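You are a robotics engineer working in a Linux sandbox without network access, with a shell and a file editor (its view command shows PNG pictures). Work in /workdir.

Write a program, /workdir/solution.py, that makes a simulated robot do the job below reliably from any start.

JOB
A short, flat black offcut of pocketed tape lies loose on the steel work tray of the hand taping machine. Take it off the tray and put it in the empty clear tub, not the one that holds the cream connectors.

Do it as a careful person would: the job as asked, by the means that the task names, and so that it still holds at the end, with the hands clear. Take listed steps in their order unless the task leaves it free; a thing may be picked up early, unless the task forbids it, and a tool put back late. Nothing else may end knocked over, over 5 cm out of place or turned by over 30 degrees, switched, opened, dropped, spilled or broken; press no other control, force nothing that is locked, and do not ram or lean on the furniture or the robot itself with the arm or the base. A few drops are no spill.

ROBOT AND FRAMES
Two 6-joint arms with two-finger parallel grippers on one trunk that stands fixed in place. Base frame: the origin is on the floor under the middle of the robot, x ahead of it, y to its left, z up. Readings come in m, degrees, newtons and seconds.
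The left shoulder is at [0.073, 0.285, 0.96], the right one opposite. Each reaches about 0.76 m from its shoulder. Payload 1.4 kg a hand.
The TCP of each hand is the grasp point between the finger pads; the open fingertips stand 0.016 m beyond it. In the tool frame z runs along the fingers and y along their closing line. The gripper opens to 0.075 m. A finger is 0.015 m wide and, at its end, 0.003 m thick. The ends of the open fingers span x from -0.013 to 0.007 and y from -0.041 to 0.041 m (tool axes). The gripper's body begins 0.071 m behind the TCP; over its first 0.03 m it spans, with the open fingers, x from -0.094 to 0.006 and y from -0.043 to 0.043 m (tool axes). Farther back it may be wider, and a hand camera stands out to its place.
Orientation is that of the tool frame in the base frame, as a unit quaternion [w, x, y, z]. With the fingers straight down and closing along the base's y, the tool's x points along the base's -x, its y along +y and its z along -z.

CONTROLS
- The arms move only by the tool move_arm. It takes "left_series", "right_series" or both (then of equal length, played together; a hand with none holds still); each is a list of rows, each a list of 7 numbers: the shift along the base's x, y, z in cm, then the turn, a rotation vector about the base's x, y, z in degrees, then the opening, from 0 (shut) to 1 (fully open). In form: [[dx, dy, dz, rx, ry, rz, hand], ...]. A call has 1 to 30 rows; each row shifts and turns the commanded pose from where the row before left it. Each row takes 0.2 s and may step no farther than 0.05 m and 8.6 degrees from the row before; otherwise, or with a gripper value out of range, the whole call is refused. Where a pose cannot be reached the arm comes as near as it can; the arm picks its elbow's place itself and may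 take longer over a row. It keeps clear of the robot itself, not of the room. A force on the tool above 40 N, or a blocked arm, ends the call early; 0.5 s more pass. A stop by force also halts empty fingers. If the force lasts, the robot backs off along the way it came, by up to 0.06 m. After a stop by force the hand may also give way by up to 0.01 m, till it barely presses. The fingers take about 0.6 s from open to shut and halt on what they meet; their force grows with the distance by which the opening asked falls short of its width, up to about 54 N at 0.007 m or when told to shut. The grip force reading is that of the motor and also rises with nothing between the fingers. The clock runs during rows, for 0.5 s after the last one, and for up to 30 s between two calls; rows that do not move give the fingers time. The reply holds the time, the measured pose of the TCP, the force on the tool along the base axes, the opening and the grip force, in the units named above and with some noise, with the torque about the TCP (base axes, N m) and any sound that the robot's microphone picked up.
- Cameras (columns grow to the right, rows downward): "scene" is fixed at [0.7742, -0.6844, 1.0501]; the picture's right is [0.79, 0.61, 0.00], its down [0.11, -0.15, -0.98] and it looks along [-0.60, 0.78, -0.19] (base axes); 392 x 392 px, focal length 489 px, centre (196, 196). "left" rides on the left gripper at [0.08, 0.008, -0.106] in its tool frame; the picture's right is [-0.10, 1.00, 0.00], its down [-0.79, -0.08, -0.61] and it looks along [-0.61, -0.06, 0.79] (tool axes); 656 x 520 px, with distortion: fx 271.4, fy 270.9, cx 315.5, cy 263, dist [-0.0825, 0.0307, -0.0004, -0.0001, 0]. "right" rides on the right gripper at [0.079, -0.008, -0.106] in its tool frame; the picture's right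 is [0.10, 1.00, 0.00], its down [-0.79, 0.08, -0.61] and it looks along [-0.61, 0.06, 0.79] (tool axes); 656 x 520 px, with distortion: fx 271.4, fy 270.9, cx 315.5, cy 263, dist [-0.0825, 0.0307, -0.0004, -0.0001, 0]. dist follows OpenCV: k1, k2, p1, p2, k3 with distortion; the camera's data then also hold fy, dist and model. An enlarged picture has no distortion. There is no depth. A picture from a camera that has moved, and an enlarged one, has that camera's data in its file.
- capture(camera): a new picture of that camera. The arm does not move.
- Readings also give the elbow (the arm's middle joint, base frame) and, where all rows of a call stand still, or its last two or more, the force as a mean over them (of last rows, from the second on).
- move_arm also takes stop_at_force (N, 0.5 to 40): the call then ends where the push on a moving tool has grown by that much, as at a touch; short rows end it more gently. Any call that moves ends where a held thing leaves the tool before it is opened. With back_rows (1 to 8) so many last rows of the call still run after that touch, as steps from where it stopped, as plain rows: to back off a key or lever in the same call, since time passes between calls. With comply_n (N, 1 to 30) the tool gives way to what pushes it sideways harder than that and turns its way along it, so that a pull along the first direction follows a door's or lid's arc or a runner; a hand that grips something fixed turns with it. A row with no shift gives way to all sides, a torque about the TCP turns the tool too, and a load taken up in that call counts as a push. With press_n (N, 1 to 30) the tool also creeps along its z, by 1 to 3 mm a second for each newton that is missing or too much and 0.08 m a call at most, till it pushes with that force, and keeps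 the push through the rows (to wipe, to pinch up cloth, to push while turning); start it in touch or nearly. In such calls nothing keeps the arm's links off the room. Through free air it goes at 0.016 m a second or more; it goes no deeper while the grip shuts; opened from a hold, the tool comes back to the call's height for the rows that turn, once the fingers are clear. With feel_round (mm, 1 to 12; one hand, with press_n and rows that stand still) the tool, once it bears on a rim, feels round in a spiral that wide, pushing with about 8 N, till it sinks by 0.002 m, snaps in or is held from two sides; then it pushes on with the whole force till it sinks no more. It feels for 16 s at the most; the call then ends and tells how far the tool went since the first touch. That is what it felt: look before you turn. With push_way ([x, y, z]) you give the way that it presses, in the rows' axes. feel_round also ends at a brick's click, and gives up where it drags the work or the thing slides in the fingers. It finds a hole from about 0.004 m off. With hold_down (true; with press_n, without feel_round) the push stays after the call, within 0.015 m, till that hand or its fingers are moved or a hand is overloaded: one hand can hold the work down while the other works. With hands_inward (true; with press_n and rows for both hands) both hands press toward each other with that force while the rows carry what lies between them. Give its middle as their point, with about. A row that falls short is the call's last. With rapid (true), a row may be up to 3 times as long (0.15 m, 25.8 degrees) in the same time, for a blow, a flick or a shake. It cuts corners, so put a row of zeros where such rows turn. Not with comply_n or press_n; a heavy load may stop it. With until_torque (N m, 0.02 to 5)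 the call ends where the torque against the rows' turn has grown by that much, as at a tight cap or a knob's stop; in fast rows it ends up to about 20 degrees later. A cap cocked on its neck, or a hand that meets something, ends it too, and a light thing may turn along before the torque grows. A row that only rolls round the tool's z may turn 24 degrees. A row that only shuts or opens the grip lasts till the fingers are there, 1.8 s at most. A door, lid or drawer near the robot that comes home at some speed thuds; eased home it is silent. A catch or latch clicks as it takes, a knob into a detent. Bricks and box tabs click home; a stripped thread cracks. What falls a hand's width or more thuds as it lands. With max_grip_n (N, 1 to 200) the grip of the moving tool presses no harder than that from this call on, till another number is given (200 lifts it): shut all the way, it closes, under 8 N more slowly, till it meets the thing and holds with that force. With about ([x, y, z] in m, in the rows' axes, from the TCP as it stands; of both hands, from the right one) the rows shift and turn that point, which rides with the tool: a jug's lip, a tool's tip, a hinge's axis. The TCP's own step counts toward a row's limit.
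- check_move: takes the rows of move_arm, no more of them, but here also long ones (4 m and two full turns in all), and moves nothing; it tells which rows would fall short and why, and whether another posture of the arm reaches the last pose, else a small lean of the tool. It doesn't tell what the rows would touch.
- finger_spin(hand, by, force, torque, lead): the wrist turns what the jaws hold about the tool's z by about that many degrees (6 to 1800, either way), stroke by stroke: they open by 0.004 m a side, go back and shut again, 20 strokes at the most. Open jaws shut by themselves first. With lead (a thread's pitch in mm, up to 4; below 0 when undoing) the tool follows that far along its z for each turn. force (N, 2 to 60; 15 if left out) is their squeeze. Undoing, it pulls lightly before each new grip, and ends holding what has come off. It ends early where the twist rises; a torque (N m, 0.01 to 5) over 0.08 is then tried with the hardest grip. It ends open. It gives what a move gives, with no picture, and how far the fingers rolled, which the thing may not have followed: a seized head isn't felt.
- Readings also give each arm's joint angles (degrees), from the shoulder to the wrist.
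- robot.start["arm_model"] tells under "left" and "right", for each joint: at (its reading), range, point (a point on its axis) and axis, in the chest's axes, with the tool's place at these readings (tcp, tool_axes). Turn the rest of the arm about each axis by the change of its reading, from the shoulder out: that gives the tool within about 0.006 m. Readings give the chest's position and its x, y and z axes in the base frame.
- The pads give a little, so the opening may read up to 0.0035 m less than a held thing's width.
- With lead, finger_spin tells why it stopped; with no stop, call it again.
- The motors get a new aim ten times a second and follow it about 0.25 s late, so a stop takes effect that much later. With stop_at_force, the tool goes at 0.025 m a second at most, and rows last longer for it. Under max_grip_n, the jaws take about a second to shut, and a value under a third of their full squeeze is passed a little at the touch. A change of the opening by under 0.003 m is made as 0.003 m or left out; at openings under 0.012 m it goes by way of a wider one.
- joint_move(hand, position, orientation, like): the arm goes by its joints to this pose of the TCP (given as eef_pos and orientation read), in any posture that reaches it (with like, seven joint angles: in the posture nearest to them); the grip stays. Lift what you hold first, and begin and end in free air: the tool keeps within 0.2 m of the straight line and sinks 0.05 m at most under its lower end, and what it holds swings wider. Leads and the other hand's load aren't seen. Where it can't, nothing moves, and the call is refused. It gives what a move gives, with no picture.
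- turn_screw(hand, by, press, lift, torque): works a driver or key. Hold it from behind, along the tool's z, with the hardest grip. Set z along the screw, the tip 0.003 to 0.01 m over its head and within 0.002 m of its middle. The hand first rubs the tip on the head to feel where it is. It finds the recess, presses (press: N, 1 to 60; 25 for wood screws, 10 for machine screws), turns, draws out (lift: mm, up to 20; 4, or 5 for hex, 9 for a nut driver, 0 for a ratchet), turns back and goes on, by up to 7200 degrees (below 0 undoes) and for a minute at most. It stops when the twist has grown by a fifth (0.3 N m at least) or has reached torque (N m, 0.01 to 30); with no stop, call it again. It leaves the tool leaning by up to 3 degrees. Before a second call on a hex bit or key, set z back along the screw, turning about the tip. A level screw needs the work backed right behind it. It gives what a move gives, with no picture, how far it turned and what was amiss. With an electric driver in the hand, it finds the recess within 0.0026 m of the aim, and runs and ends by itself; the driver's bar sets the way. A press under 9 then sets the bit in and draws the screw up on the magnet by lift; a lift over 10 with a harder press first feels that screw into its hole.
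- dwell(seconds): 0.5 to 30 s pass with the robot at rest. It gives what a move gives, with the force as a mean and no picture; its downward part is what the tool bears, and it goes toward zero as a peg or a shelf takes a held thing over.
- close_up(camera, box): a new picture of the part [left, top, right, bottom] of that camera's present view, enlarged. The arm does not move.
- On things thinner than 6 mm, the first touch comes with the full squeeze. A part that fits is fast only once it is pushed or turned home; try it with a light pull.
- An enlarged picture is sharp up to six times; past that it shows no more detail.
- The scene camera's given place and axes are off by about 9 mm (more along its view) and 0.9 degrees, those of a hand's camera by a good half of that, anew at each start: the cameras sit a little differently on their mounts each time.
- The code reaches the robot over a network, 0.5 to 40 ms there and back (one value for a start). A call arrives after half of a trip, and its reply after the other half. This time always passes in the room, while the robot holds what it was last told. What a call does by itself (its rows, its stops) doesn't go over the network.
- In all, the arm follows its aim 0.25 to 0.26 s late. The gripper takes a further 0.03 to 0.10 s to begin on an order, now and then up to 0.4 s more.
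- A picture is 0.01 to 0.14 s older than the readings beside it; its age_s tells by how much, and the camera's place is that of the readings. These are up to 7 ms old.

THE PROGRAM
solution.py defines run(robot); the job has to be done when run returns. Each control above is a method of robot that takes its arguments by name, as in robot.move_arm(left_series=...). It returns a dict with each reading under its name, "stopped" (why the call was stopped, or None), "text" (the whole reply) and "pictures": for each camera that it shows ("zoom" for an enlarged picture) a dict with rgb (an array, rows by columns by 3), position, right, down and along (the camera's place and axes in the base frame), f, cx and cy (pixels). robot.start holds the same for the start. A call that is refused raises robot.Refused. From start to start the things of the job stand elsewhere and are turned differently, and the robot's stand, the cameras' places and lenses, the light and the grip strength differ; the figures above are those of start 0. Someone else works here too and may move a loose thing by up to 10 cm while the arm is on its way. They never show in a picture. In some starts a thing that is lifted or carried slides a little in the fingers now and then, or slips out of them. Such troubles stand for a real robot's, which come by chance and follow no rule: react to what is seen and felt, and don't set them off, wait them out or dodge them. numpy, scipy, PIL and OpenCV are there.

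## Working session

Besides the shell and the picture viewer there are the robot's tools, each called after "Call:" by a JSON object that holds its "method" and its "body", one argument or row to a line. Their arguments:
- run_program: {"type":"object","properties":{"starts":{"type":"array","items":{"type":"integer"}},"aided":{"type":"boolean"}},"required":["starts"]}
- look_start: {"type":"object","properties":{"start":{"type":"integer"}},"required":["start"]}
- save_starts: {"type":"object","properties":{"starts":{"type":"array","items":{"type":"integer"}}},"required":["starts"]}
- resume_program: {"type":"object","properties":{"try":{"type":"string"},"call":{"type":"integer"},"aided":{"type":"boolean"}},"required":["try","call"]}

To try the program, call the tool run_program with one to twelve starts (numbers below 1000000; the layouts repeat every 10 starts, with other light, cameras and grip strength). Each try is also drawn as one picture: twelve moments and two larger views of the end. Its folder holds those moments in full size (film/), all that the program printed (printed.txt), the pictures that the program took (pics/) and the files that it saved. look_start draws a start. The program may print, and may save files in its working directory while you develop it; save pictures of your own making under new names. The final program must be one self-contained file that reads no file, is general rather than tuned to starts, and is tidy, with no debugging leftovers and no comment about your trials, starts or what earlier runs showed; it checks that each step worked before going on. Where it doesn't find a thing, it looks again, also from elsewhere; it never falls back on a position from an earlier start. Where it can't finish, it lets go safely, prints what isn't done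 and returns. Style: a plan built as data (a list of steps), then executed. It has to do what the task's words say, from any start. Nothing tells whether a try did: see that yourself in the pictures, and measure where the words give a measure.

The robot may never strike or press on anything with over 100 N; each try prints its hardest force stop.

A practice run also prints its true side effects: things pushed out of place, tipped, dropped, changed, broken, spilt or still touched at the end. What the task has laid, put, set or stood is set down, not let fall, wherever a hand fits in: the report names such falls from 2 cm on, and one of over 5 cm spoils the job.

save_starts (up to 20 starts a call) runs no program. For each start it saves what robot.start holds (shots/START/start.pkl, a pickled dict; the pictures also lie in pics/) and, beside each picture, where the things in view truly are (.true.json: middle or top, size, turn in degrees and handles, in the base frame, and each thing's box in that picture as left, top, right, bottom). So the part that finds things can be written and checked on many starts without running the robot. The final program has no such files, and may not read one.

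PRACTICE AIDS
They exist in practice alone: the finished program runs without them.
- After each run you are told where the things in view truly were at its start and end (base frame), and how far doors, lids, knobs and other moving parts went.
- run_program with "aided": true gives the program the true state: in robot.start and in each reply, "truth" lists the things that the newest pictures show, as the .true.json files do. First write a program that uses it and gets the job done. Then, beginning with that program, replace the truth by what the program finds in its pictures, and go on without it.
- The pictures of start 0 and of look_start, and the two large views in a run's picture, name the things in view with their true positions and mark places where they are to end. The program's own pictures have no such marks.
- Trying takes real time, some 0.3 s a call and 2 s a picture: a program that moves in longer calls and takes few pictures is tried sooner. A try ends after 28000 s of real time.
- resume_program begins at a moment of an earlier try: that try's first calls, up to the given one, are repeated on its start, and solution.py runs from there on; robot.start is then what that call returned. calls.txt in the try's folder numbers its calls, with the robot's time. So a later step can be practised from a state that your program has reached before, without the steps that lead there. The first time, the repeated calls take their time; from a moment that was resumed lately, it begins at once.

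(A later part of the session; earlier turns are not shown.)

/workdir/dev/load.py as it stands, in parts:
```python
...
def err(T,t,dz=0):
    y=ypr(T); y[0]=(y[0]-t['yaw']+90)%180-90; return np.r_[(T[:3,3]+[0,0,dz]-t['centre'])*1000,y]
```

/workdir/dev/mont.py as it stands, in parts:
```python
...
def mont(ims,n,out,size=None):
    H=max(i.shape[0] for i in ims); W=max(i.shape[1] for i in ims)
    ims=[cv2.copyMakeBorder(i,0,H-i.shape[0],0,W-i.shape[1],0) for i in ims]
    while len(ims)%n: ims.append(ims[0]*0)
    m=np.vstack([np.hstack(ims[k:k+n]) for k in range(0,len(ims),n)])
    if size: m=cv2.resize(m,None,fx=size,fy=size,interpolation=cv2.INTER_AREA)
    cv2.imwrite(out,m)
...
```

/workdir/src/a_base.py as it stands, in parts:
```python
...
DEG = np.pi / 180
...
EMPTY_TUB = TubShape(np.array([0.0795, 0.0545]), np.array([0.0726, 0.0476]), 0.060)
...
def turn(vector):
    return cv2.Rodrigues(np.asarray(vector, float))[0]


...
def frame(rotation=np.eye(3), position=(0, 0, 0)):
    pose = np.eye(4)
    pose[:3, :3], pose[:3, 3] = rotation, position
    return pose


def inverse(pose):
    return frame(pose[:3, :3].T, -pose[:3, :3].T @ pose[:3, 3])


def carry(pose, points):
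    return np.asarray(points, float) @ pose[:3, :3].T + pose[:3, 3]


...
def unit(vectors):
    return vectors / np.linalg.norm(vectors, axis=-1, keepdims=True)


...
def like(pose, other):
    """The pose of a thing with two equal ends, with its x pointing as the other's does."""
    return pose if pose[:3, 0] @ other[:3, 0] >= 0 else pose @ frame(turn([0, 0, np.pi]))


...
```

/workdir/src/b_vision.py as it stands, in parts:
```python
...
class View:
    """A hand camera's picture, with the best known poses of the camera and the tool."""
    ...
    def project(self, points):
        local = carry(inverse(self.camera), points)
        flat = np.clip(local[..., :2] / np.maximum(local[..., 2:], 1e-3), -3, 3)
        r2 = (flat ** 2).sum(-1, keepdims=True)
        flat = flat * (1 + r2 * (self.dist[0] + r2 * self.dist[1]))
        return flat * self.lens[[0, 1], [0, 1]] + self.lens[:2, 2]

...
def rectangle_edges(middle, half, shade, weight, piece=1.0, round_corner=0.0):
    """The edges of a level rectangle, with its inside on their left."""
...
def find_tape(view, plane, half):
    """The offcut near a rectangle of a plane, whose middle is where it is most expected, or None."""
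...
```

```bash
cd /workdir && cat src/e_steps.py; cat dev/wrap.py; cat dev/v.sh dev/load.py dev/mont.py
```

```text
# ---------------------------------------------------------------- the steps

class Job:
    """What the steps know and hand on to each other."""

    def __init__(self, robot):
        self.hand, self.spare_hand = Hand(robot, "right"), Hand(robot, "left")
        self.room = None
        self.tape = None        # the offcut's pose where it lies
        self.hold = None        # the tool's pose in the offcut's frame
        self.grasp = None       # the tool's pose where it took the offcut
        self.placing = None     # the corner of the tub and the roll to go in with
        self.tries = 0          # how often it was brought over the tub in this hold
        self.held = self.over_floor = self.done = False

    @property
    def carried(self):
        """The offcut's pose while it is held."""
        return self.hand.pose @ inverse(self.hold)

    @property
    def points(self):
        """Points on the gripper and on what it holds, in the tool frame."""
        skin = self.hand.skin(max(self.hand.opening, self.hand.asked_opening))
        return np.vstack([skin, carry(inverse(self.hold), TAPE_POINTS)]) if self.held else skin

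    def pose_at(self, stage):
        return self.room.tub @ tape_in_tub(*self.placing, stage) @ self.hold


def travel(job, goal):
    """Take the working hand to the goal along an arch that keeps clear of everything."""
    hand, points = job.hand, job.points
    path = hand.joint_path(goal)
    arch = np.sqrt(np.abs(np.sin(np.linspace(0, np.pi, len(path)))))
    best, most = path, -np.inf
    for bump in sorted(itertools.product((0, -0.025), (0, 0.025), (0, 0.02, 0.04, 0.07)), key=np.linalg.norm):
        way = np.array([shifted(pose, share * np.array(bump)) for pose, share in zip(path, arch)])
        free = min(job.room.clearance(way[1:-1], points).min() / 0.022,
                   hand.solve(way[1:-1])[1].min() / (4 * DEG), 1)
        if free > most + 0.1:
            best, most = way, free
        if most > 0.9:
            break
    hand.follow(best[1:], 0.025)


def rise(job, height):
    """Take the working hand up till it and its load are that high over the tray."""
    hand = job.hand
    lift = job.room.tray[2, 3] + height - carry(hand.pose, job.points)[:, 2].min()
    if lift > 0.005:
        ways = [shifted(hand.pose, (-back * lift, 0, lift)) for back in (0, 0.15, 0.3, 0.5)]
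        slack = np.minimum(hand.solve(ways)[1], 4 * DEG)
        hand.reach(ways[slack.argmax()], 0.008, stride=0.012)


def lookout(hand, position, yaw):
    """A pose with the fingers down, leaning away from the shoulder as far as the reach needs."""
    outward = unit((position - hand.arm.points[0]) * (1, 1, 0))
    upright = frame(turn([0, 0, np.pi + yaw]) @ TOOL_DOWN, position)
    poses = [turned(upright, turn(np.cross(outward, (0, 0, lean * DEG)))) for lean in range(0, 45, 3)]
    return poses[np.minimum(hand.solve(poses)[1], 8 * DEG).argmax()]


def tub_outline(tub, shape, margin):
    return carry(tub, box_points([*(-shape.rim - margin), 0], [*(shape.rim + margin), shape.height], 1.0))


def tape_outline(tape, margin):
    return carry(tape, box_points(-TAPE_HALF - margin, TAPE_HALF + margin, 1.0))


def settled(tape):
    """The offcut's pose without the slight tilts that come from measuring."""
    yaw, pitch, roll = Rotation.from_matrix(tape[:3, :3]).as_euler("ZYX")
    return frame(yaw_pitch_roll(yaw, pitch * (abs(pitch) > 5 * DEG), roll * (abs(roll) > 10 * DEG)), tape[:3, 3])


def lies_in(tub, tape):
    """Whether the whole offcut is inside the tub's walls and no higher than its rim."""
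    corners = carry(inverse(tub) @ tape, TAPE_CORNERS)
    return wall_distance(EMPTY_TUB, corners).max() < 0.008 and corners[:, 2].max() < EMPTY_TUB.height + 0.003


def find_machine(job):
    """Place the machine by its green button."""
    hands = (job.hand, job.spare_hand)
    views = [hand.view(hand.wide_picture) for hand in hands]
    for shift in ((0, 0, 0), (-0.04, -0.04, 0.02), (0.10, 0, 0)):
        if any(shift):
            job.hand.reach(shifted(job.hand.pose, shift), 0.02, stride=0.025)
            views = [hand.look() for hand in hands]
        for view in views:
            button = find_button(view)
            if button is not None:
                job.room = Room(fit_machine(view, button))
                return
    raise Setback("the taping machine was not found")


def park_spare_hand(job):
    hand = job.spare_hand
    hand.follow(hand.joint_path(lookout(hand, np.array(PARKING), 0))[1:], 0.03)
    if np.linalg.norm(hand.pose[:3, 3] - PARKING) > 0.05:
        raise Setback("the left hand is still in the way")


def find_tubs(job, wide, close):
    """Look for the tub with the connectors and for the empty one, as far as they are not known."""
    room, yaws = job.room, np.arange(0, 180, 4) * DEG
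    cream = cream_spots(wide, shifted(room.tray, (0, 0, 0.015)), TRAY_HALF - 0.02)
    if room.connector_tub is None and len(cream) > 30:
        middle = frame(position=np.r_[np.median(cream, axis=0)[:2], room.tray[2, 3]])
        room.connector_tub = find_tub(wide, CONNECTOR_TUB, middle, (0.03, 0.04), yaws).pose
    if room.tub is None:
        rough = find_tub(close, EMPTY_TUB, room.tray, TRAY_HALF - 0.04, yaws).pose
        tub = fit_tub(job.hand.look(tub_outline(rough, EMPTY_TUB, 0.015)), EMPTY_TUB, rough)
        inside = wall_distance(EMPTY_TUB, carry(inverse(tub.pose), cream)) < 0
        if tub.score > 0.33 and tub.seen > 0.6 and inside.sum() < 10:
            room.tub = tub.pose


def survey(job):
    """Find the tubs and the offcut, from one place after another till they are seen."""
    hand, room = job.hand, job.room
    job.tape, hand.asked_opening = None, FULL_OPENING
    for number, (place, yaw) in enumerate(LOOKOUTS):
        travel(job, lookout(hand, room.button + place, yaw * DEG))
        if number == 0:
            room.tub = room.connector_tub = None
        wide = hand.look()
        hand.locate_camera(wide)
        room.button = fit_machine(wide, room.button)
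        ahead = frame(position=np.r_[room.tray[0, 3], hand.pose[1, 3], room.tray[2, 3]])
        close = hand.look(plane_grid(ahead, (TRAY_HALF[0] + 0.02, 0.16), 0.02).reshape(-1, 3))
        find_tubs(job, wide, close)
        for view in (close, wide):
            if job.tape is None:
                fit = find_tape(view, shifted(room.tray, (0, 0, 0.02)), TRAY_HALF + 0.03)
                job.tape = fit and settled(fit.pose)
        if job.tape is not None and room.tub is not None:
            job.done = lies_in(room.tub, job.tape)
            return
    raise Setback("the offcut was not found" if job.tape is None else "the empty tub was not found")


def see_tape_again(job):
    """Measure the lying offcut afresh from close by."""
    view = job.hand.look(np.vstack([tape_outline(job.tape, 0.015), carry(job.hand.pose, fingertips(job.hand))]))
    job.hand.locate_camera(view)
    fit = find_tape(view, job.tape, (0.11, 0.05))
    if fit is None:
        raise Setback("the offcut is no longer where it was")
    tape = like(settled(fit.pose), job.tape)
    distance, angle = apart(tape, job.tape)
    if distance > 0.03 or angle > 15 * DEG:
        raise Setback("the offcut has moved")
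    job.tape = tape


def fingertips(hand):
    side = hand.opening / 2 + 0.015
    return box_points((-0.03, -side, -0.005), (0.012, side, 0.018), 1.0)


def line_up(job):
    """Bring the open fingers just over the offcut, steering by the hand's camera."""
    hand = job.hand
    job.hold = best_hold(hand, job.room, job.tape)
    hand.asked_opening = PICK_OPENING
    travel(job, shifted(job.tape @ job.hold, (0, 0, HOVER)))
    for height in (0.035, 0.02, 0.014, 0.012):
        see_tape_again(job)
        miss = carry(inverse(job.tape), carry(hand.pose, TIP)) - carry(job.hold, TIP)
        if abs(miss[0]) < 0.005 and abs(miss[1]) < 0.003 and miss[2] < 0.026:
            return
        hand.reach(shifted(job.tape @ job.hold, (0, 0, height)), 0.003)
    if abs(miss[1]) > 0.006:
        raise Setback("the fingers did not come over the offcut")


def check_grip(job):
    if not 0.016 < job.hand.opening < 0.029:
        raise Setback("the offcut is not between the fingers")


def grip(job):
    """Set the fingertips lightly on the tray on both sides of the offcut, and shut them."""
    hand = job.hand
    grasp = job.tape @ job.hold
    hand.follow([shifted(grasp, (0, 0, -0.006))], 0.004)
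    if hand.pose[2, 3] > grasp[2, 3] - 0.001:
        hand.follow([shifted(grasp, (0, 0, -0.003))], 0.004)
    job.grasp, job.held, job.tries = hand.pose, True, 0
    job.tape = like(job.tape, grasp)
    job.hold = inverse(job.tape) @ grasp
    hand.set_opening(0)
    check_grip(job)


def see_hold(job, view):
    """Measure how the offcut sits in the fingers."""
    check_grip(job)
    fit = find_tape(view, job.carried, (0.11, 0.03))
    if fit is None:
        raise Setback("the offcut is not seen in the fingers")
    tape = like(fit.pose, job.carried)
    across = view.tool[:3, 1] * np.sign(view.tool[:3, 1] @ tape[:3, 1])
    normal = unit(np.cross(tape[:3, 0], across))
    tape[:3, 1:3] = np.c_[np.cross(normal, tape[:3, 0]), normal]
    job.hold = inverse(tape) @ view.tool


def lift(job):
    rise(job, EMPTY_TUB.height + 0.015)
    see_hold(job, job.hand.look(tape_outline(job.carried, 0.015)))


def choose_placing(job):
    best = best_placing(job.hand, job.room, job.hold, -0.3)
    if best is None:
        raise Setback("the offcut cannot go into the tub the way it is held")
    job.placing = best[1:]


def sighting_pose(job, slopes=(26, 13, 0)):
    """A pose near the offcut's way in from which the hand's camera sees the tub well."""
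    hand, room, points = job.hand, job.room, job.points
    lines = rectangle_edges((0, 0, 0), EMPTY_TUB.rim, 0, 1, piece=0.02)
    marks = carry(room.tub, [[edge.start + (0, 0, z) for edge in lines] for z in (0, EMPTY_TUB.height)])
    rated = []
    for slope, back, up in itertools.product(slopes, (-0.03, 0, 0.03, 0.06, 0.09), (0, 0.03)):
        tape = room.tub @ tape_in_tub(*job.placing, ABOVE._replace(slope=slope))
        tape = shifted(tape, back * unit(tape[:3, 0] * (1, 1, 0)) + (0, 0, up))
        pose = tape @ job.hold
        view = View(hand.wide_picture, pose @ hand.camera, pose, hand.opening)
        view.hide(carry(tape, TAPE_CORNERS), 0.001)
        room.hide_walls(view)
        steepness = unit(view.camera[:3, 3] - marks[1].mean(0))[2]
        sight = view.sample(marks)[1].mean() * min(steepness / 0.6, 1) ** 0.5
        free = min(ease(hand, room, [pose], points) - 0.8, 0)
        rated.append((sight + 2 * free + 0.003 * slope - 0.5 * (abs(back) + up), pose))
    return max(rated, key=lambda pair: pair[0])[1]


def see_tub(job, view, tape, search):
    """Measure the tub afresh in a picture that also shows the offcut; tells whether it showed clearly."""
    room = job.room
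    view.hide(carry(tape, TAPE_CORNERS), 0.001)
    room.hide_walls(view)
    ground = frame(turn([0, 0, np.arctan2(room.tub[1, 0], room.tub[0, 0])]), room.tub[:3, 3])
    tub = max((find_tub(view, EMPTY_TUB, shifted(ground, (0, 0, z)), (search, search), np.arange(-9, 10, 3) * DEG)
               for z in (-0.007, 0, 0.007)), key=evidence)
    clear = tub.score > 0.33 and tub.seen > 0.4
    if clear:
        room.tub = tub.pose
    return clear


def sight_tub(job):
    """Carry the offcut to the tub, and measure the two in one picture."""
    hand, room = job.hand, job.room
    check_grip(job)
    job.tries += 1
    if job.tries > 3:
        raise Setback("the offcut does not go into the tub in this hold")
    for _ in range(3):
        expected = room.tub
        choose_placing(job)
        travel(job, sighting_pose(job))
        view = hand.look(np.vstack([tape_outline(job.carried, 0.01), tub_outline(room.tub, EMPTY_TUB, 0.02)]))
        see_hold(job, view)
        if not see_tub(job, view, job.carried, 0.11):
            raise Setback("the tub is no longer where it was")
        distance, angle = apart(room.tub, expected)
        if distance < 0.025 and angle < 8 * DEG:
            return
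    raise Setback("the tub was not seen twice in the same place")


def tape_corners_in_tub(job):
    """Measure the held offcut, and give its corners in the tub's frame."""
    see_hold(job, job.hand.look(np.vstack([tape_outline(job.carried, 0.01), tub_outline(job.room.tub, EMPTY_TUB, 0.015)])))
    return carry(inverse(job.room.tub) @ job.carried, TAPE_CORNERS)


def lower(job):
    """Take the low end down inside the tub."""
    hand = job.hand
    travel(job, job.pose_at(ABOVE))
    if np.linalg.norm((hand.pose - job.pose_at(ABOVE))[:2, 3]) > 0.005:
        hand.reach(job.pose_at(ABOVE), 0.005, tries=2)
    hand.reach(job.pose_at(INSIDE), 0.004)
    if tape_corners_in_tub(job)[:, 2].min() > 0.025:
        raise Setback("the offcut's low end did not go into the tub")
    job.over_floor = True


def seat(job):
    """Set the low end on the floor in the corner, then bring the other end under the rim."""
    for stage in (SEATED, FLATTENED):
        job.hand.reach(job.pose_at(stage._replace(gap=stage.gap - 0.002 * (job.tries - 1))), 0.003, stride=0.005)
    heights = tape_corners_in_tub(job)[:, 2]
    if heights.min() > TUB_FLOOR + 0.008 or heights.max() > EMPTY_TUB.height + 0.005:
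        raise Setback("the offcut did not go under the rim")


def release(job):
    """Open just enough to free the offcut, and draw the fingers out of the tub."""
    job.tape = job.carried
    job.hand.set_opening(RELEASE_OPENING)
    job.held = job.over_floor = False
    rise(job, EMPTY_TUB.height + 0.04)


def check(job):
    hand, room = job.hand, job.room
    view = hand.look(tub_outline(room.tub, EMPTY_TUB, 0.02))
    tape = find_tape(view, job.tape, (0.11, 0.05))
    if tape is None:
        raise Setback("the offcut is not seen in the tub")
    if not see_tub(job, view, tape.pose, 0.015) or not lies_in(room.tub, tape.pose):
        raise Setback("the offcut is not seen wholly in the tub")
    place, yaw = LOOKOUTS[0]
    travel(job, lookout(hand, room.button + place, yaw * DEG))
    job.done = True


def back_out(job):
    """Take the hand up out of the tub, keeping its hold."""
    rise(job, EMPTY_TUB.height + 0.015)
    job.over_floor = False


def let_go(job):
    """Set down whatever is held, and take the hand up clear of the tray."""
    hand = job.hand
    if job.held and hand.opening > 0.003 and not job.over_floor:
        with contextlib.suppress(Setback, hand.robot.Refused):
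            rise(job, EMPTY_TUB.height + 0.015)
            travel(job, shifted(job.grasp, (0, 0, HOVER)))
            hand.reach(job.grasp, 0.003)
    if job.held:
        job.held = job.over_floor = False
        hand.set_opening(RELEASE_OPENING)
    if job.room is not None:
        rise(job, EMPTY_TUB.height + 0.04)


# Each step checks its own outcome. After a setback its recovery runs, and the plan goes on from back_to.
Step = namedtuple("Step", "name action recovery back_to")
PLAN = [
    Step("find the machine", find_machine, let_go, "find the machine"),
    Step("park the left hand", park_spare_hand, let_go, "park the left hand"),
    Step("survey the tray", survey, let_go, "survey the tray"),
    Step("line up over the offcut", line_up, let_go, "survey the tray"),
    Step("grip the offcut", grip, let_go, "survey the tray"),
    Step("lift the offcut", lift, let_go, "survey the tray"),
    Step("carry it to the empty tub", sight_tub, let_go, "survey the tray"),
    Step("lower one end into the tub", lower, back_out, "carry it to the empty tub"),
    Step("seat it under the rim", seat, back_out, "carry it to the empty tub"),
    Step("release it", release, let_go, "survey the tray"),
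    Step("check that it lies in the tub", check, let_go, "survey the tray"),
]


def run(robot):
    job, names = Job(robot), [step.name for step in PLAN]
    index = setbacks = 0
    while not job.done and setbacks < MOST_SETBACKS:
        step = PLAN[index]
        try:
            step.action(job)
            index += 1
        except (Setback, robot.Refused) as trouble:
            print(f"Setback in '{step.name}': {trouble}")
            index, setbacks = names.index(step.back_to), setbacks + 1
            recovery = step.recovery if setbacks < MOST_SETBACKS else let_go
            with contextlib.suppress(Setback, robot.Refused):
                recovery(job)
    print("Done: the offcut lies in the empty tub." if job.done else
          "Not done: the offcut is not seen to lie in the empty tub.")


# ---- practice wrapper
import pickle as _pk, time as _tm
np.set_printoptions(precision=1, suppress=True, linewidth=220)
_run = run
EXTRA=True
_S = dict(mv=[], log=[], th={}, job=None, step='')
def _ypr(T): return Rotation.from_matrix(T[:3,:3]).as_euler('ZYX',degrees=True)
def _err(T,name,dz=0):
    t=_S['th'].get(name)
    if T is None: return 'None'
    y=_ypr(T)
    if t is None: return str(np.r_[T[:3,3]*1000,y])
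    y[0]=(y[0]-t['yaw']+90)%180-90
    return 'err'+str(np.r_[(T[:3,3]+[0,0,dz]-t['centre'])*1000,y])+' true tilt %s'%t.get('tilt')
class _Proxy:
    def __init__(s,r): s.r=r; s.start=r.start; s.Refused=r.Refused; s.last=r.start
    def _note(s,r):
        for t in r.get('truth') or []: _S['th'][t['name']]=t
    def move_arm(s,**k):
        r=s.r.move_arm(**k); _S['mv'].append((k,{a:b for a,b in r.items() if a!='pictures'},_S['step'])); s.last=r; s._note(r)
        side='right' if 'right_series' in k else 'left'; rows=np.array(k[side+'_series'])
        print('      mv',side[0],len(rows),'t=%.1f'%r['t'],'cmd',rows[:,:3].sum(0)*10,rows[:,3:6].sum(0),'pos',np.array(r[side+'_eef_pos'])*1000,'F',r[side+'_force'],'w %.1f'%(r[side+'_width']*1000),r[side+'_finger_force'],r['stopped'] or '', 'SOUND '+r['text'] if any(w in r['text'] for w in('thud','sound','heard')) else '')
        return r
    def _pic(s,r,k):
        s._note(r); j=_S['job']; h=j.hand if k['camera']==j.hand.side else j.spare_hand
        _S['log'].append(dict(pic=list(r['pictures'].values())[0],cam=k['camera'],box=k.get('box'),tag=_S['step'],truth=r.get('truth'),read={a:b for a,b in s.last.items() if a not in('pictures','text')},
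            tool=h.pose,camera=h.pose@h.camera,opening=h.opening,tape=j.tape,hold=j.hold,held=j.held,tub=j.room and j.room.tub,button=j.room and j.room.button))
        print('    pic',len(_S['log'])-1,k.get('box'))
        return r
    def capture(s,**k): return s._pic(s.r.capture(**k),k)
    def close_up(s,**k): return s._pic(s.r.close_up(**k),k)
def _trace(name,after):
    f=globals()[name]
    def g(*a,**k):
        t=_tm.process_time(); r=f(*a,**k); print('    ',name,after(r,*a),'(%.1fs)'%(_tm.process_time()-t)); return r
    globals()[name]=g
_TUB='near hand taper reject tub'
_trace('find_tape',lambda r,*a: r and (_err(r.pose,'tape sample'),'%.2f %.2f'%(r.score,r.seen)))
_trace('find_tub',lambda r,v,sh,*a: (_err(r.pose,_TUB if sh is EMPTY_TUB else 'connector feed tub',sh.height/2),'%.2f %.2f'%(r.score,r.seen)))
_trace('best_hold',lambda r,*a:(r[:3,3]*1000,_ypr(r)))
_trace('choose_placing',lambda r,j:(j.placing[0],round(j.placing[1]/DEG),'yaw',round(_ypr(j.pose_at(LOWERING[0]))[0]%360-180),'hold',j.hold[:3,3]*1000,_ypr(j.hold)))
_trace('see_tape_again',lambda r,j:('tip in tape',carry(inverse(j.tape),carry(j.hand.pose,TIP))*1000,'cam',j.hand.camera_shift*1000,round(j.hand.camera_score,2)))
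def _rel(tub,tape):
    c=carry(inverse(tub)@tape,TAPE_CORNERS); lo,hi=(c[4:],c[:4]) if c[4:,2].mean()<c[:4,2].mean() else (c[:4],c[4:])
    return 'low wall %.1f z %.1f | high wall %.1f z %.1f..%.1f | ypr %s'%(wall_distance(EMPTY_TUB,lo).max()*1000,lo[:,2].min()*1000,wall_distance(EMPTY_TUB,hi).max()*1000,hi[:,2].min()*1000,hi[:,2].max()*1000,_ypr(inverse(tub)@tape))
_trace('tape_corners_in_tub',lambda r,j,*a:(_rel(j.room.tub,j.carried),'tip',carry(j.hold,TIP)*1000,_ypr(j.hold)))
_trace('see_tub',lambda r,j,*a:(r,_err(j.room.tub,_TUB,.03)))
_trace('sighting_pose',lambda r,j,*a:(carry(inverse(j.room.tub@tape_in_tub(*j.placing,ABOVE)),(r@inverse(j.hold))[:3,3])*1000,_ypr(r@inverse(j.hold))))
if EXTRA:
    _lower=lower
    def lower(job):
        if job.tries==1:
            for sl in (0,13,26,None):
                _S['step']='extra %s'%sl
                travel(job,sighting_pose(job,(sl,)) if sl is not None else job.pose_at(ABOVE))
                job.hand.look(np.vstack([tape_outline(job.carried, 0.01), tub_outline(job.room.tub, EMPTY_TUB, 0.02)]))
            _S['step']='lower'
        _lower(job)
    _see=see_tape_again
    def see_tape_again(job):
        if job.hand.pose[2,3]>job.tape[2,3]+.062: job.hand.look()
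        _see(job)
    PLAN=[s._replace(action=lower) if s.action is _lower else s for s in PLAN]
_trace('lies_in',lambda r,tub,tape:(r,_rel(tub,tape)))
_J=Job
def Job(robot):
    j=_J.__new__(_J); _S['job']=j; j.__init__(robot); print('level',turn_vector(j.hand.level)/DEG); return j
def _named(st):
    def act(job):
        _S['step']=st.name; print('==',st.name); return st.action(job)
    return st._replace(action=act)
PLAN=[_named(s) for s in PLAN]
def run(robot):
    p=_Proxy(robot); p._note(robot.start)
    try: _run(p)
    finally:
        _pk.dump(_S['log'],open('log.pkl','wb')); _pk.dump(_S['mv'],open('mv.pkl','wb')); print(' '*1500)
#!/bin/sh
# compact log: v.sh RUN [from-pattern] [n]
sed -n "/${2:-==}/,\$p" runs/$1/printed.txt | grep -vE 'find_tub|^ +pic|^ *$' | sed -E "s/array\(//g; s/np\.(float64|True_|False_)/\1/g; s/ \([0-9.]+s\)//; s/true tilt/tt/; s/[']//g; s/  +/ /g; s/\[ /[/g; s/\]\)/]/g; s/ w [0-9.]+ [0-9.]+//" | cut -c1-170 | head -${3:-60}
import sys,glob,pickle,json,time
sys.path.insert(0,'/workdir/dev')
for f in sorted(glob.glob('/workdir/src/*.py')): exec(compile(open(f).read(),f,'exec'))
from mont import mont
np.set_printoptions(precision=1,suppress=True,linewidth=200)
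def rpose(r,h='right'):
    q=r[h+'_orientation']; return frame(Rotation.from_quat([q[1],q[2],q[3],q[0]]).as_matrix(),r[h+'_eef_pos'])
def mkview(pic,read,E=np.eye(3),h='right',d=(0,0,0)):
    T=rpose(read,h); M=inverse(T)@camera_pose(pic); T=turned(T,E); return View(pic,T@shifted(M,d),T,read[h+'_width'])
def draw(im,v,edges,pose,col,k=1):
    for e in edges:
        a,b=((v.project(carry(pose,[e.start,e.end]))+.5)*k-.5)*16; cv2.line(im,tuple(a.astype(int)),tuple(b.astype(int)),col,1,cv2.LINE_AA,4)
def ypr(T): return Rotation.from_matrix(T[:3,:3]).as_euler('ZYX',degrees=True)
def err(T,t,dz=0):
    y=ypr(T); y[0]=(y[0]-t['yaw']+90)%180-90; return np.r_[(T[:3,3]+[0,0,dz]-t['centre'])*1000,y]
import sys,pickle,cv2,numpy as np
def mont(ims,n,out,size=None):
    H=max(i.shape[0] for i in ims); W=max(i.shape[1] for i in ims)
    ims=[cv2.copyMakeBorder(i,0,H-i.shape[0],0,W-i.shape[1],0) for i in ims]
    while len(ims)%n: ims.append(ims[0]*0)
    m=np.vstack([np.hstack(ims[k:k+n]) for k in range(0,len(ims),n)])
    if size: m=cv2.resize(m,None,fx=size,fy=size,interpolation=cv2.INTER_AREA)
    cv2.imwrite(out,m)
if __name__=='__main__':
    L=pickle.load(open(sys.argv[1]+'/log.pkl','rb'))
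    for i,l in enumerate(L): print(i,l['cam'],l['box'],l['tag'],l['pic']['rgb'].shape,l['pic']['f'])
    idx=list(map(int,sys.argv[3:])) or range(len(L))
    ims=[]
    for i in idx:
        im=L[i]['pic']['rgb'][:,:,::-1].copy(); cv2.putText(im,str(i),(5,20),0,.7,(0,0,255),2); ims.append(im)
    mont(ims,int(sys.argv[2]),'t.png')
```

```bash
cd /workdir && ls runs runs/010_start33 runs/010_start33/film; python3 dev/mont.py runs/010_start33 4 | head -50
```

```text
runs:
002_start6
003_start6
004_start7
005_start7
006_start7
007_start0
007_start2
007_start3
007_start5
007_start8
007_start9
008_start6
008_start9
009_start20
009_start21
009_start22
009_start23
009_start24
009_start25
009_start27
009_start28
010_start31
010_start32
010_start33
010_start35
010_start38

runs/010_start33:
calls.txt
film
film.png
log.pkl
mv.pkl
pics
printed.txt
solution.py

runs/010_start33/film:
00_0s.png
01_19s.png
02_30s.png
03_49s.png
04_70s.png
05_89s.png
06_99s.png
07_121s.png
08_144s.png
09_176s.png
10_196s.png
11_223s.png
0 right None survey the tray (520, 656, 3) 271.4
1 right [92, 0, 463, 293] survey the tray (521, 656, 3) 454.9
2 right [190, 145, 386, 301] survey the tray (521, 656, 3) 880.7
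3 right None line up over the offcut (520, 656, 3) 271.4
4 right [153, 0, 551, 315] line up over the offcut (521, 656, 3) 423.7
5 right [157, 0, 556, 315] line up over the offcut (521, 656, 3) 422.5
6 right [176, 0, 602, 337] line up over the offcut (521, 656, 3) 394.8
7 right [103, 0, 627, 416] lift the offcut (521, 656, 3) 321.4
8 right [140, 0, 574, 343] carry it to the empty tub (521, 656, 3) 388.1
9 right [165, 0, 574, 324] extra 0 (521, 656, 3) 411.6
10 right [151, 0, 569, 332] extra 13 (521, 656, 3) 402.3
11 right [180, 0, 579, 316] extra 26 (521, 656, 3) 421.8
12 right [65, 0, 590, 416] extra None (521, 656, 3) 320.3
13 right [65, 0, 590, 416] lower (521, 656, 3) 320.3
14 right [65, 0, 590, 416] seat it under the rim (521, 656, 3) 320.3
15 right [152, 0, 557, 320] carry it to the empty tub (521, 656, 3) 416.3
16 right [144, 0, 656, 405] carry it to the empty tub (521, 656, 3) 330.1
17 right [158, 0, 562, 320] carry it to the empty tub (521, 656, 3) 417.1
18 right [65, 0, 590, 416] lower one end into the tub (521, 656, 3) 320.3
19 right [65, 0, 590, 416] seat it under the rim (521, 656, 3) 320.3
20 right [146, 0, 554, 323] carry it to the empty tub (521, 656, 3) 413.4
21 right [65, 0, 590, 416] lower one end into the tub (521, 656, 3) 320.3
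22 right [65, 0, 590, 416] seat it under the rim (521, 656, 3) 320.3
23 right None survey the tray (520, 656, 3) 271.4
24 right [97, 0, 471, 296] survey the tray (521, 656, 3) 451.5
25 right [363, 88, 579, 260] survey the tray (521, 656, 3) 770.5
26 right None survey the tray (520, 656, 3) 271.4
27 right [0, 0, 413, 328] survey the tray (521, 656, 3) 406.9
28 right [165, 25, 403, 214] survey the tray (521, 656, 3) 697.5
29 right None survey the tray (520, 656, 3) 271.4
30 right [149, 0, 516, 291] survey the tray (521, 656, 3) 459.5
31 right [209, 52, 501, 283] survey the tray (521, 656, 3) 578.2
32 right None survey the tray (520, 656, 3) 271.4
33 right [65, 0, 590, 416] survey the tray (521, 656, 3) 320.3
34 right [256, 0, 540, 225] survey the tray (521, 656, 3) 589.2
35 right None survey the tray (520, 656, 3) 271.4
36 right [171, 102, 442, 316] survey the tray (521, 656, 3) 630.4
37 right [215, 182, 411, 338] survey the tray (521, 656, 3) 889.5
38 right None line up over the offcut (520, 656, 3) 271.4
39 right [123, 0, 522, 316] line up over the offcut (521, 656, 3) 423.2
40 right [149, 0, 548, 316] line up over the offcut (521, 656, 3) 422.9
41 right [152, 0, 557, 320] line up over the offcut (521, 656, 3) 416.3
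42 right [157, 0, 589, 343] lift the offcut (521, 656, 3) 389.0
43 right [107, 0, 524, 330] carry it to the empty tub (521, 656, 3) 405.3
44 right [99, 0, 515, 330] extra 0 (521, 656, 3) 406.1
45 right [128, 0, 569, 349] extra 13 (521, 656, 3) 382.2
46 right [112, 0, 529, 330] extra 26 (521, 656, 3) 405.3
47 right [94, 0, 619, 416] extra None (521, 656, 3) 320.6
48 right [65, 0, 590, 416] lower (521, 656, 3) 320.3
49 right [65, 0, 590, 416] seat it under the rim (521, 656, 3) 320.3
```

View /workdir/start0/pics/000_right.png

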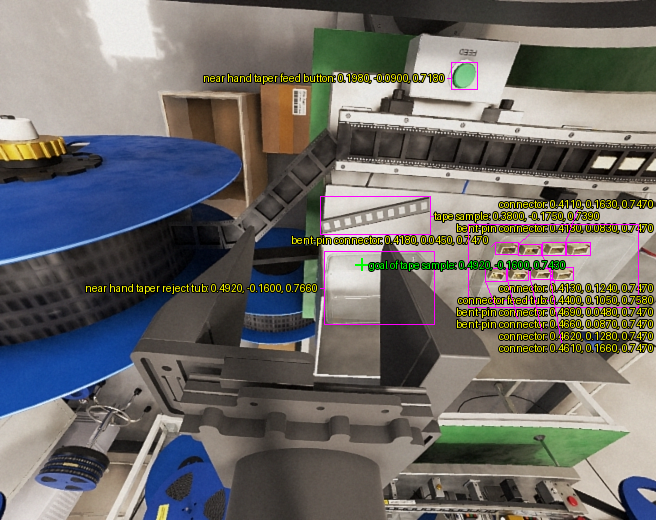

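```bash
cd /workdir && python3 dev/mont.py runs/010_start33 3 8 9 11 12 13 14 >/dev/null; dev/v.sh 010_start33 'carry it' 48
```

```text
== carry it to the empty tub
 choose_placing ([-1, 1], 16, yaw, 66, hold, [-27.1, 0.6, 16.2], [0.8, 15.6, 180. ])
 sighting_pose ([57.1, 2.6, 8. ], [-120.1, 12.1, 14.7])
 mv r 11 t=33.1 cmd [128.3 -80.6 24.1] [3.2 -18. 0.2] pos [573.6 -60.2 852. ] F [1.0, 0.7, -2.6] 
 find_tape (err[3.9 2.8 1. -0.5 11.8 14.1] tt 17, 0.57 0.74)
 see_tub (True_, err[7.6 2.7 -0.1 -0.5 0.2 -0.1] tt 0)
== lower one end into the tub
 sighting_pose ([90. , 2.3, 5. ], [-121.5, -0.1, 16.2])
 mv r 5 t=35.9 cmd [-19.2 -20.7 -24.8] [-12. 4.4 -1.9] pos [561. -80.4 845. ] F [1.6, -0.7, 1.9] 
 sighting_pose ([56.7, 3.1, 8.6], [-121.4, 12.9, 16.2])
 mv r 6 t=37.8 cmd [11.2 19.4 24.3] [11.3 -6. -0.4] pos [569.2 -62. 854.5] F [5.2, 3.8, -1.6] 
 sighting_pose ([80.9, 11. , 37.8], [-121.4, 25.9, 16.2])
 mv r 9 t=40.2 cmd [-21.2 -33.8 26.9] [12.2 -6.7 0.1] pos [548.4 -95.8 882.9] F [4.6, 3.3, -0.5] 
 mv r 9 t=42.6 cmd [46.6 77.6 -7.4] [-0.8 0.4 0.3] pos [596.4 -19. 887.7] F [-6.3, -3.4, 0.1] 
 mv r 4 t=44.0 cmd [-1.8 0.1 -6.2] [-0.4 1.1 -0.6] pos [594.5 -19.4 880.8] F [-6.4, -2.6, 0.1] 
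 mv r 6 t=45.8 cmd [-0.3 0.2 -35.9] [0.1 0.1 0.1] pos [595.5 -17.9 848.2] F [-4.3, -2.0, 2.6] 
 mv r 6 t=47.5 cmd [-1. -1.8 -36.7] [-0.1 0. 0.2] pos [595.1 -18.5 813.2] F [0.7, -0.2, 0.8] 
 find_tape (err[2.9 5.3 1.3 0.2 25.7 15.8] tt 29, 0.56 0.74)
 tape_corners_in_tub (low wall -10.3 z 11.2 | high wall -0.8 z 80.8..91.7 | ypr [151.6 25.8 15.4], tip, [-31.1, 0.5, 0.5], [0.3, 15.5, 180. ])
== seat it under the rim
 mv r 5 t=49.3 cmd [-8.3 -9.5 -3.9] [-1.7 -0.1 -0.9] pos [587.2 -26. 798.1] F [5.0, 3.2, -1.1] 
 mv r 3 t=50.4 cmd [-1.5 -2.6 6.2] [-0.1 0.2 -0.1] pos [583.3 -29.5 799.7] F [5.7, 2.7, -2.4] 
 mv r 3 t=51.5 cmd [2.4 1. 4.6] [0.1 -0.3 -0. ] pos [581.4 -30.7 799.2] F [-0.6, 0.2, -2.1] 
 mv r 8 t=53.7 cmd [4.1 8.2 -20.1] [-7.4 4.3 0.2] pos [594.1 -21.8 802. ] F [-6.3, -4.3, 1.3] 
 mv r 4 t=55.0 cmd [-4.4 -1. -12.5] [-0.9 1.3 0.2] pos [595.7 -20.7 800.3] F [-7.1, -3.7, 3.4] 
 mv r 4 t=56.3 cmd [-6. -2.1 -10.8] [-0.7 1.3 -0.1] pos [595.3 -20.1 796.2] F [-4.5, -2.9, 4.5] 
 find_tape (err[1.7 6.3 0.6 -0.2 19. 17.8] tt 25, 0.54 0.74)
 tape_corners_in_tub (low wall -3.7 z 4.5 | high wall -2.7 z 56.9..69.1 | ypr [152.2 19.1 17.3], tip, [-31.1, 0.6, 0.1], [0.4, 12.8, 180. ])
Setback in seat it under the rim: the offcut did not go under the rim
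 mv r 7 t=58.5 cmd [4.7 2.6 83.8] [0.7 -1.3 -0. ] pos [582.4 -25.1 837.8] F [0.3, -0.4, -2.5] 
 mv r 4 t=59.9 cmd [13.3 4.3 29.1] [1.8 -3.9 -0.2] pos [595.4 -19.8 869. ] F [-5.7, -3.3, -2.6] 
== carry it to the empty tub
 choose_placing ([-1, 1], 16, yaw, 64, hold, [-28.1, 0.6, 15.8], [0.4, 12.8, 180. ])
 sighting_pose ([56.7, 3.1, 8.6], [-121.4, 12.9, 16.2])
 mv r 6 t=61.9 cmd [-26.1 -42. -9.4] [-4.9 4.3 0.2] pos [568.5 -59.3 862.5] F [4.4, 2.9, -0.1] 
 find_tape (err[4.2 2.4 1.3 -0.7 12.7 16.3] tt 20, 0.61 0.74)
 see_tub (True_, err[3. -56.3 -1.1 0.1 -0. -0.3] tt 0)
 choose_placing ([-1, 1], 32, yaw, 66, hold, [-28. , 0.6, 15.9], [0.3, 12.8, 180. ])
 sighting_pose ([-0., 0., -0.], [-122.7, 26.2, 32.3])
 mv r 11 t=66.2 cmd [13.9 -25.1 19.5] [4. -20.1 -6.7] pos [583.3 -83.4 882.8] F [4.4, 3.4, -0.3] 
 find_tape (err[3.9 1. 2.4 -1. 26. 32.8] tt 40, 0.56 0.74)
 see_tub (True_, err[11.7 6.3 -4.6 -0.6 -0.1 -0.5] tt 0)
 choose_placing ([-1, 1], 16, yaw, 62, hold, [-28. , 0.5, 15.7], [0.4, 12.9, 180. ])
 sighting_pose ([56.5, 3.3, 8.9], [-123.5, 13.3, 16.4])
 mv r 10 t=70.3 cmd [-15.1 19.8 -34. ] [-3.3 20.3 4.4] pos [571.1 -66.9 860.6] F [-9.4, -4.3, -0.8] 
 find_tape (err[3.6 4.2 0.1 -0.4 13.9 17.5] tt 21, 0.61 0.74)
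 see_tub (True_, err[7.3 4.5 -2.2 0.2 -0. -0.3] tt 0)
== lower one end into the tub
```

View /workdir/t.png

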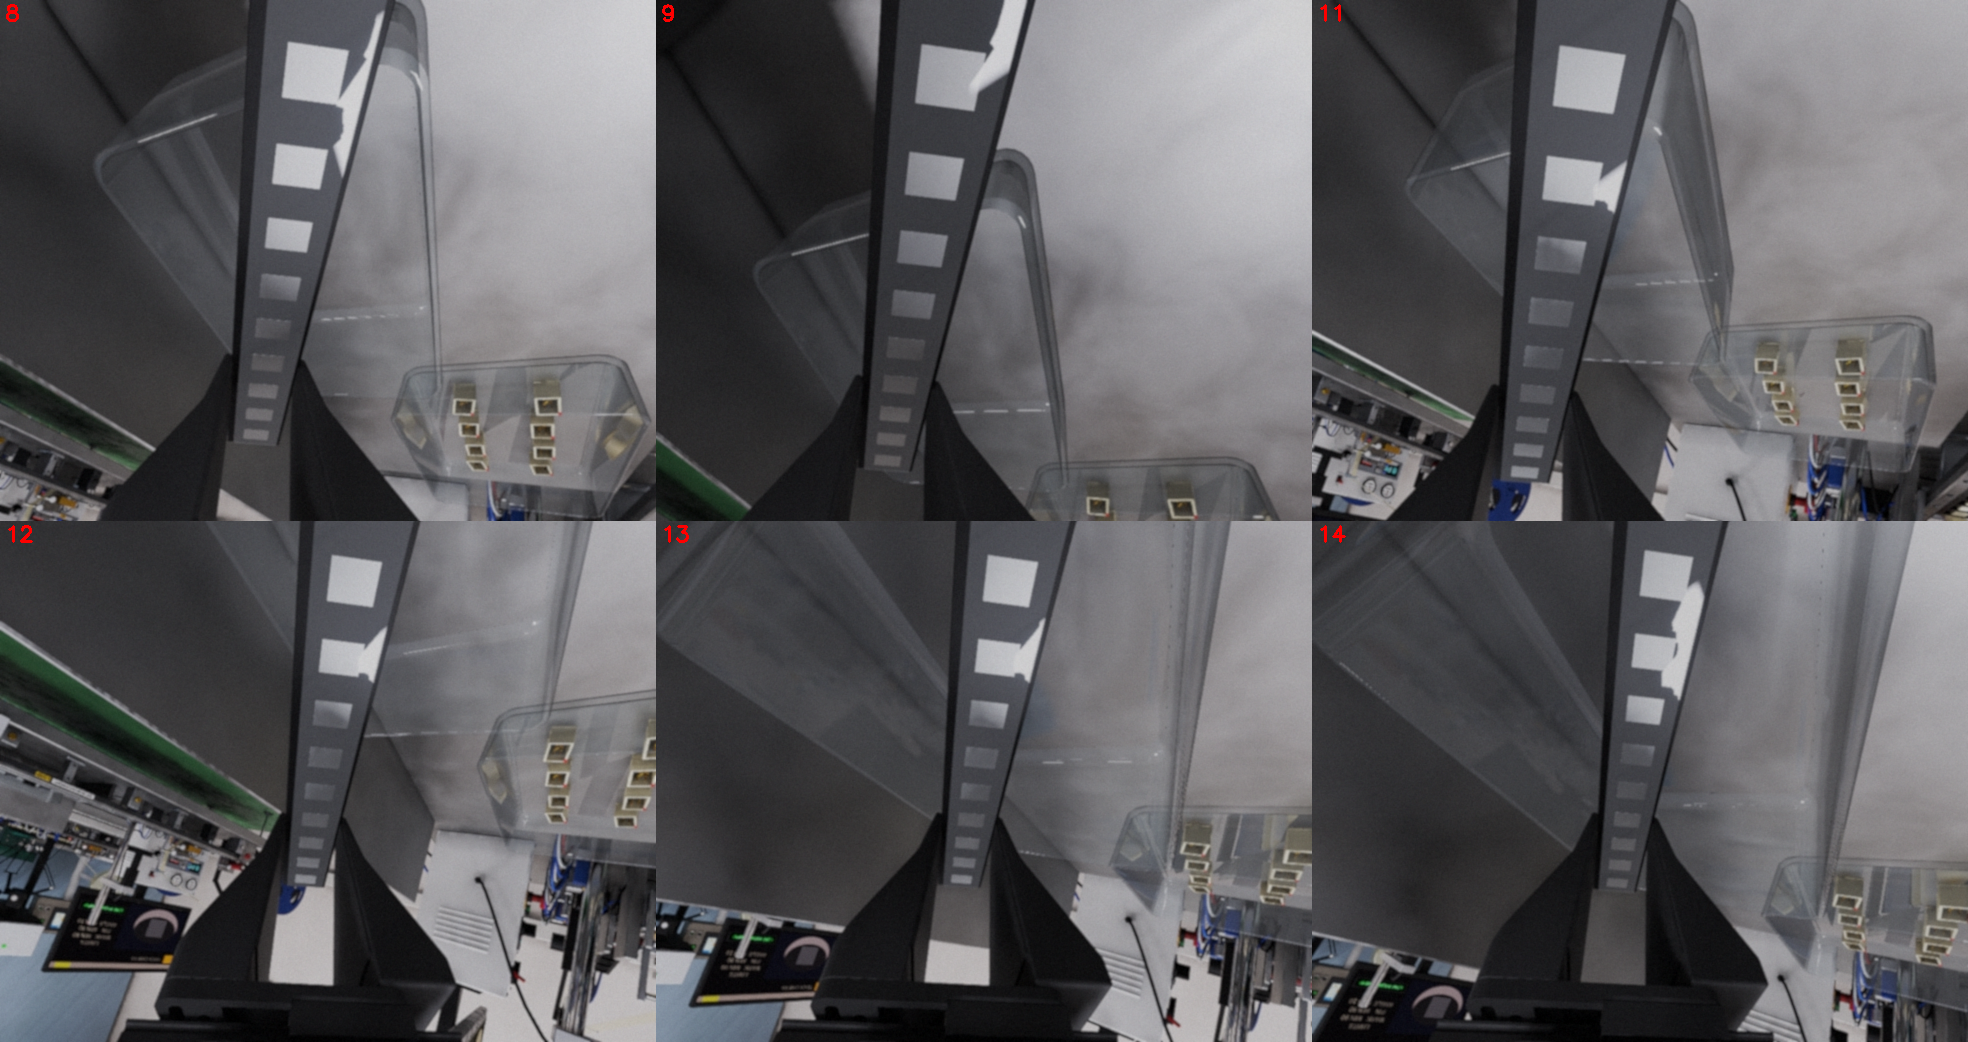

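```bash
cd /workdir && cat > dev/t13.py <<'E'
exec(open('/workdir/dev/load.py').read())
TUB='near hand taper reject tub'
def items(pats,tags):
    for d in sorted(sum([glob.glob('/workdir/runs/'+p) for p in pats],[])):
        L=pickle.load(open(d+'/log.pkl','rb'))
        for i,l in enumerate(L):
            if any(l['tag'].startswith(t) for t in tags):
                th={t['name']:t for t in l['truth'] or []}
                yield d.split('/')[-1],i,l,th
def lview(l): return View(l['pic'],l['camera'],l['tool'],l['opening'])
def heldtape(l,v):
    g=l['tool']@inverse(l['hold']); f=find_tape(v,g,(.11,.03))
    return f and like(f.pose,g)
def relerr(tub,tape,th):
    """error of believed tub relative to tape: along tape, lateral (tub centre), z, yaw, lateral at the high end"""
    et=err(tape,th['tape sample']); eb=err(tub,th[TUB],.03)
    a=unit(tape[:3,0]*(1,1,0)); n=np.cross((0,0,1),a)
    dy=eb[3]-et[3]
    # a common yaw error turns the offset between them
    off=(np.array(th[TUB]['centre'])-th['tape sample']['centre'])*1000
    d=eb[:3]-et[:3]-np.cross((0,0,et[3]*DEG),off)
    return np.array([d@a,d@n,d[2],dy,d@n-dy*DEG*90])
if __name__=='__main__':
    for d,i,l,th in items(['009*','010*'],['lower']):
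        v=lview(l); tape=heldtape(l,v)
        if tape is None or TUB not in th or 'tape sample' not in th: print(d,i,'none',list(th)[:3]); continue
        print(d,i,relerr(l['tub'],tape,th))
E
python3 dev/t13.py
```

```text
009_start20 8 [-2.5  1.2 -3.2 -1.6  3.8]
009_start21 28 [-1.7 -0.2 -0.8  1.4 -2.4]
009_start22 12 [-2.3  0.9 -0.5 -0.   0.9]
009_start24 8 [-2.   4.6 -1.8  0.2  4.2]
009_start25 16 [-17.9   5.7 -10.4  -1.5   8. ]
009_start25 29 [-19.    2.1 -29.2   1.    0.5]
009_start25 39 [-3.7  3.1 -2.6  1.2  1.2]
009_start27 8 [ 2.1  2.9 -0.5 -0.1  3. ]
009_start28 8 [-3.8  8.8 -4.4  2.4  5.1]
009_start28 20 [2.3 6.2 0.3 1.7 3.6]
010_start31 19 [2.5 0.9 0.6 0.2 0.6]
010_start31 22 [2.6 2.2 1.8 0.3 1.7]
010_start31 38 [ 0.7  4.2 -0.1 -0.8  5.5]
010_start31 41 [-3.4  1.2 -3.1 -2.   4.4]
010_start31 44 [-3.3  2.5 -3.3 -0.8  3.9]
010_start31 59 [ 1.6  3.4  2.1 -1.5  5.7]
010_start32 21 [ 1.9  0.7 -4.1 -0.   0.7]
010_start33 13 [-0.3  5.4 -1.5 -0.6  6.4]
010_start33 18 [-1.4  3.9 -3.5  0.2  3.7]
010_start33 21 [0.8 0.9 2.  0.1 0.8]
010_start33 48 [-1.7  6.3 -2.  -1.   7.8]
010_start33 51 [-3.9  6.5 -3.5 -0.6  7.4]
010_start35 16 [-0.1 -4.6 -1.3 -0.5 -3.9]
010_start38 20 [ 1.4  3.1  0.9 -0.9  4.6]
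```

```bash
cd /workdir && cat > dev/t14.py <<'E'
exec(open('/workdir/dev/t13.py').read().split("if __name__")[0])
def truetub(l,tape,th):
    et=err(tape,th['tape sample']); t=th[TUB]
    R=turn((0,0,et[3]*DEG)); off=np.array(t['centre'])-th['tape sample']['centre']
    return frame(R@turn((0,0,t['yaw']*DEG)),tape[:3,3]+R@off-(0,0,.03))
def enh(v):
    g=np.log(v.grey+25); g=cv2.GaussianBlur(g,(0,0),1.0); h=g-cv2.GaussianBlur(g,(0,0),10)
    return cv2.cvtColor(np.clip(128+h*1200,0,255).astype(np.uint8),cv2.COLOR_GRAY2BGR)
if __name__=='__main__':
    ims=[]
    for d,i,l,th in items(['009*','010*'],['lower']):
        if (d[-2:],i) not in [('20',8),('21',28),('24',8),('27',8),('28',8),('31',19),('32',21),('33',13),('35',16)]: continue
        v=lview(l); tape=heldtape(l,v); T=truetub(l,tape,th); im=enh(v)
        for e in rectangle_edges((0,0,.06),EMPTY_TUB.rim,0,1,.012,.008):
            cv2.circle(im,tuple(v.project(carry(T,e.start)).astype(int)),2,(0,0,255),-1)
        cv2.putText(im,d,(5,20),0,.6,(0,255,255),2); ims.append(im)
    mont(ims,3,'t.png')
E
python3 dev/t14.py
```

```text
(no output)
```

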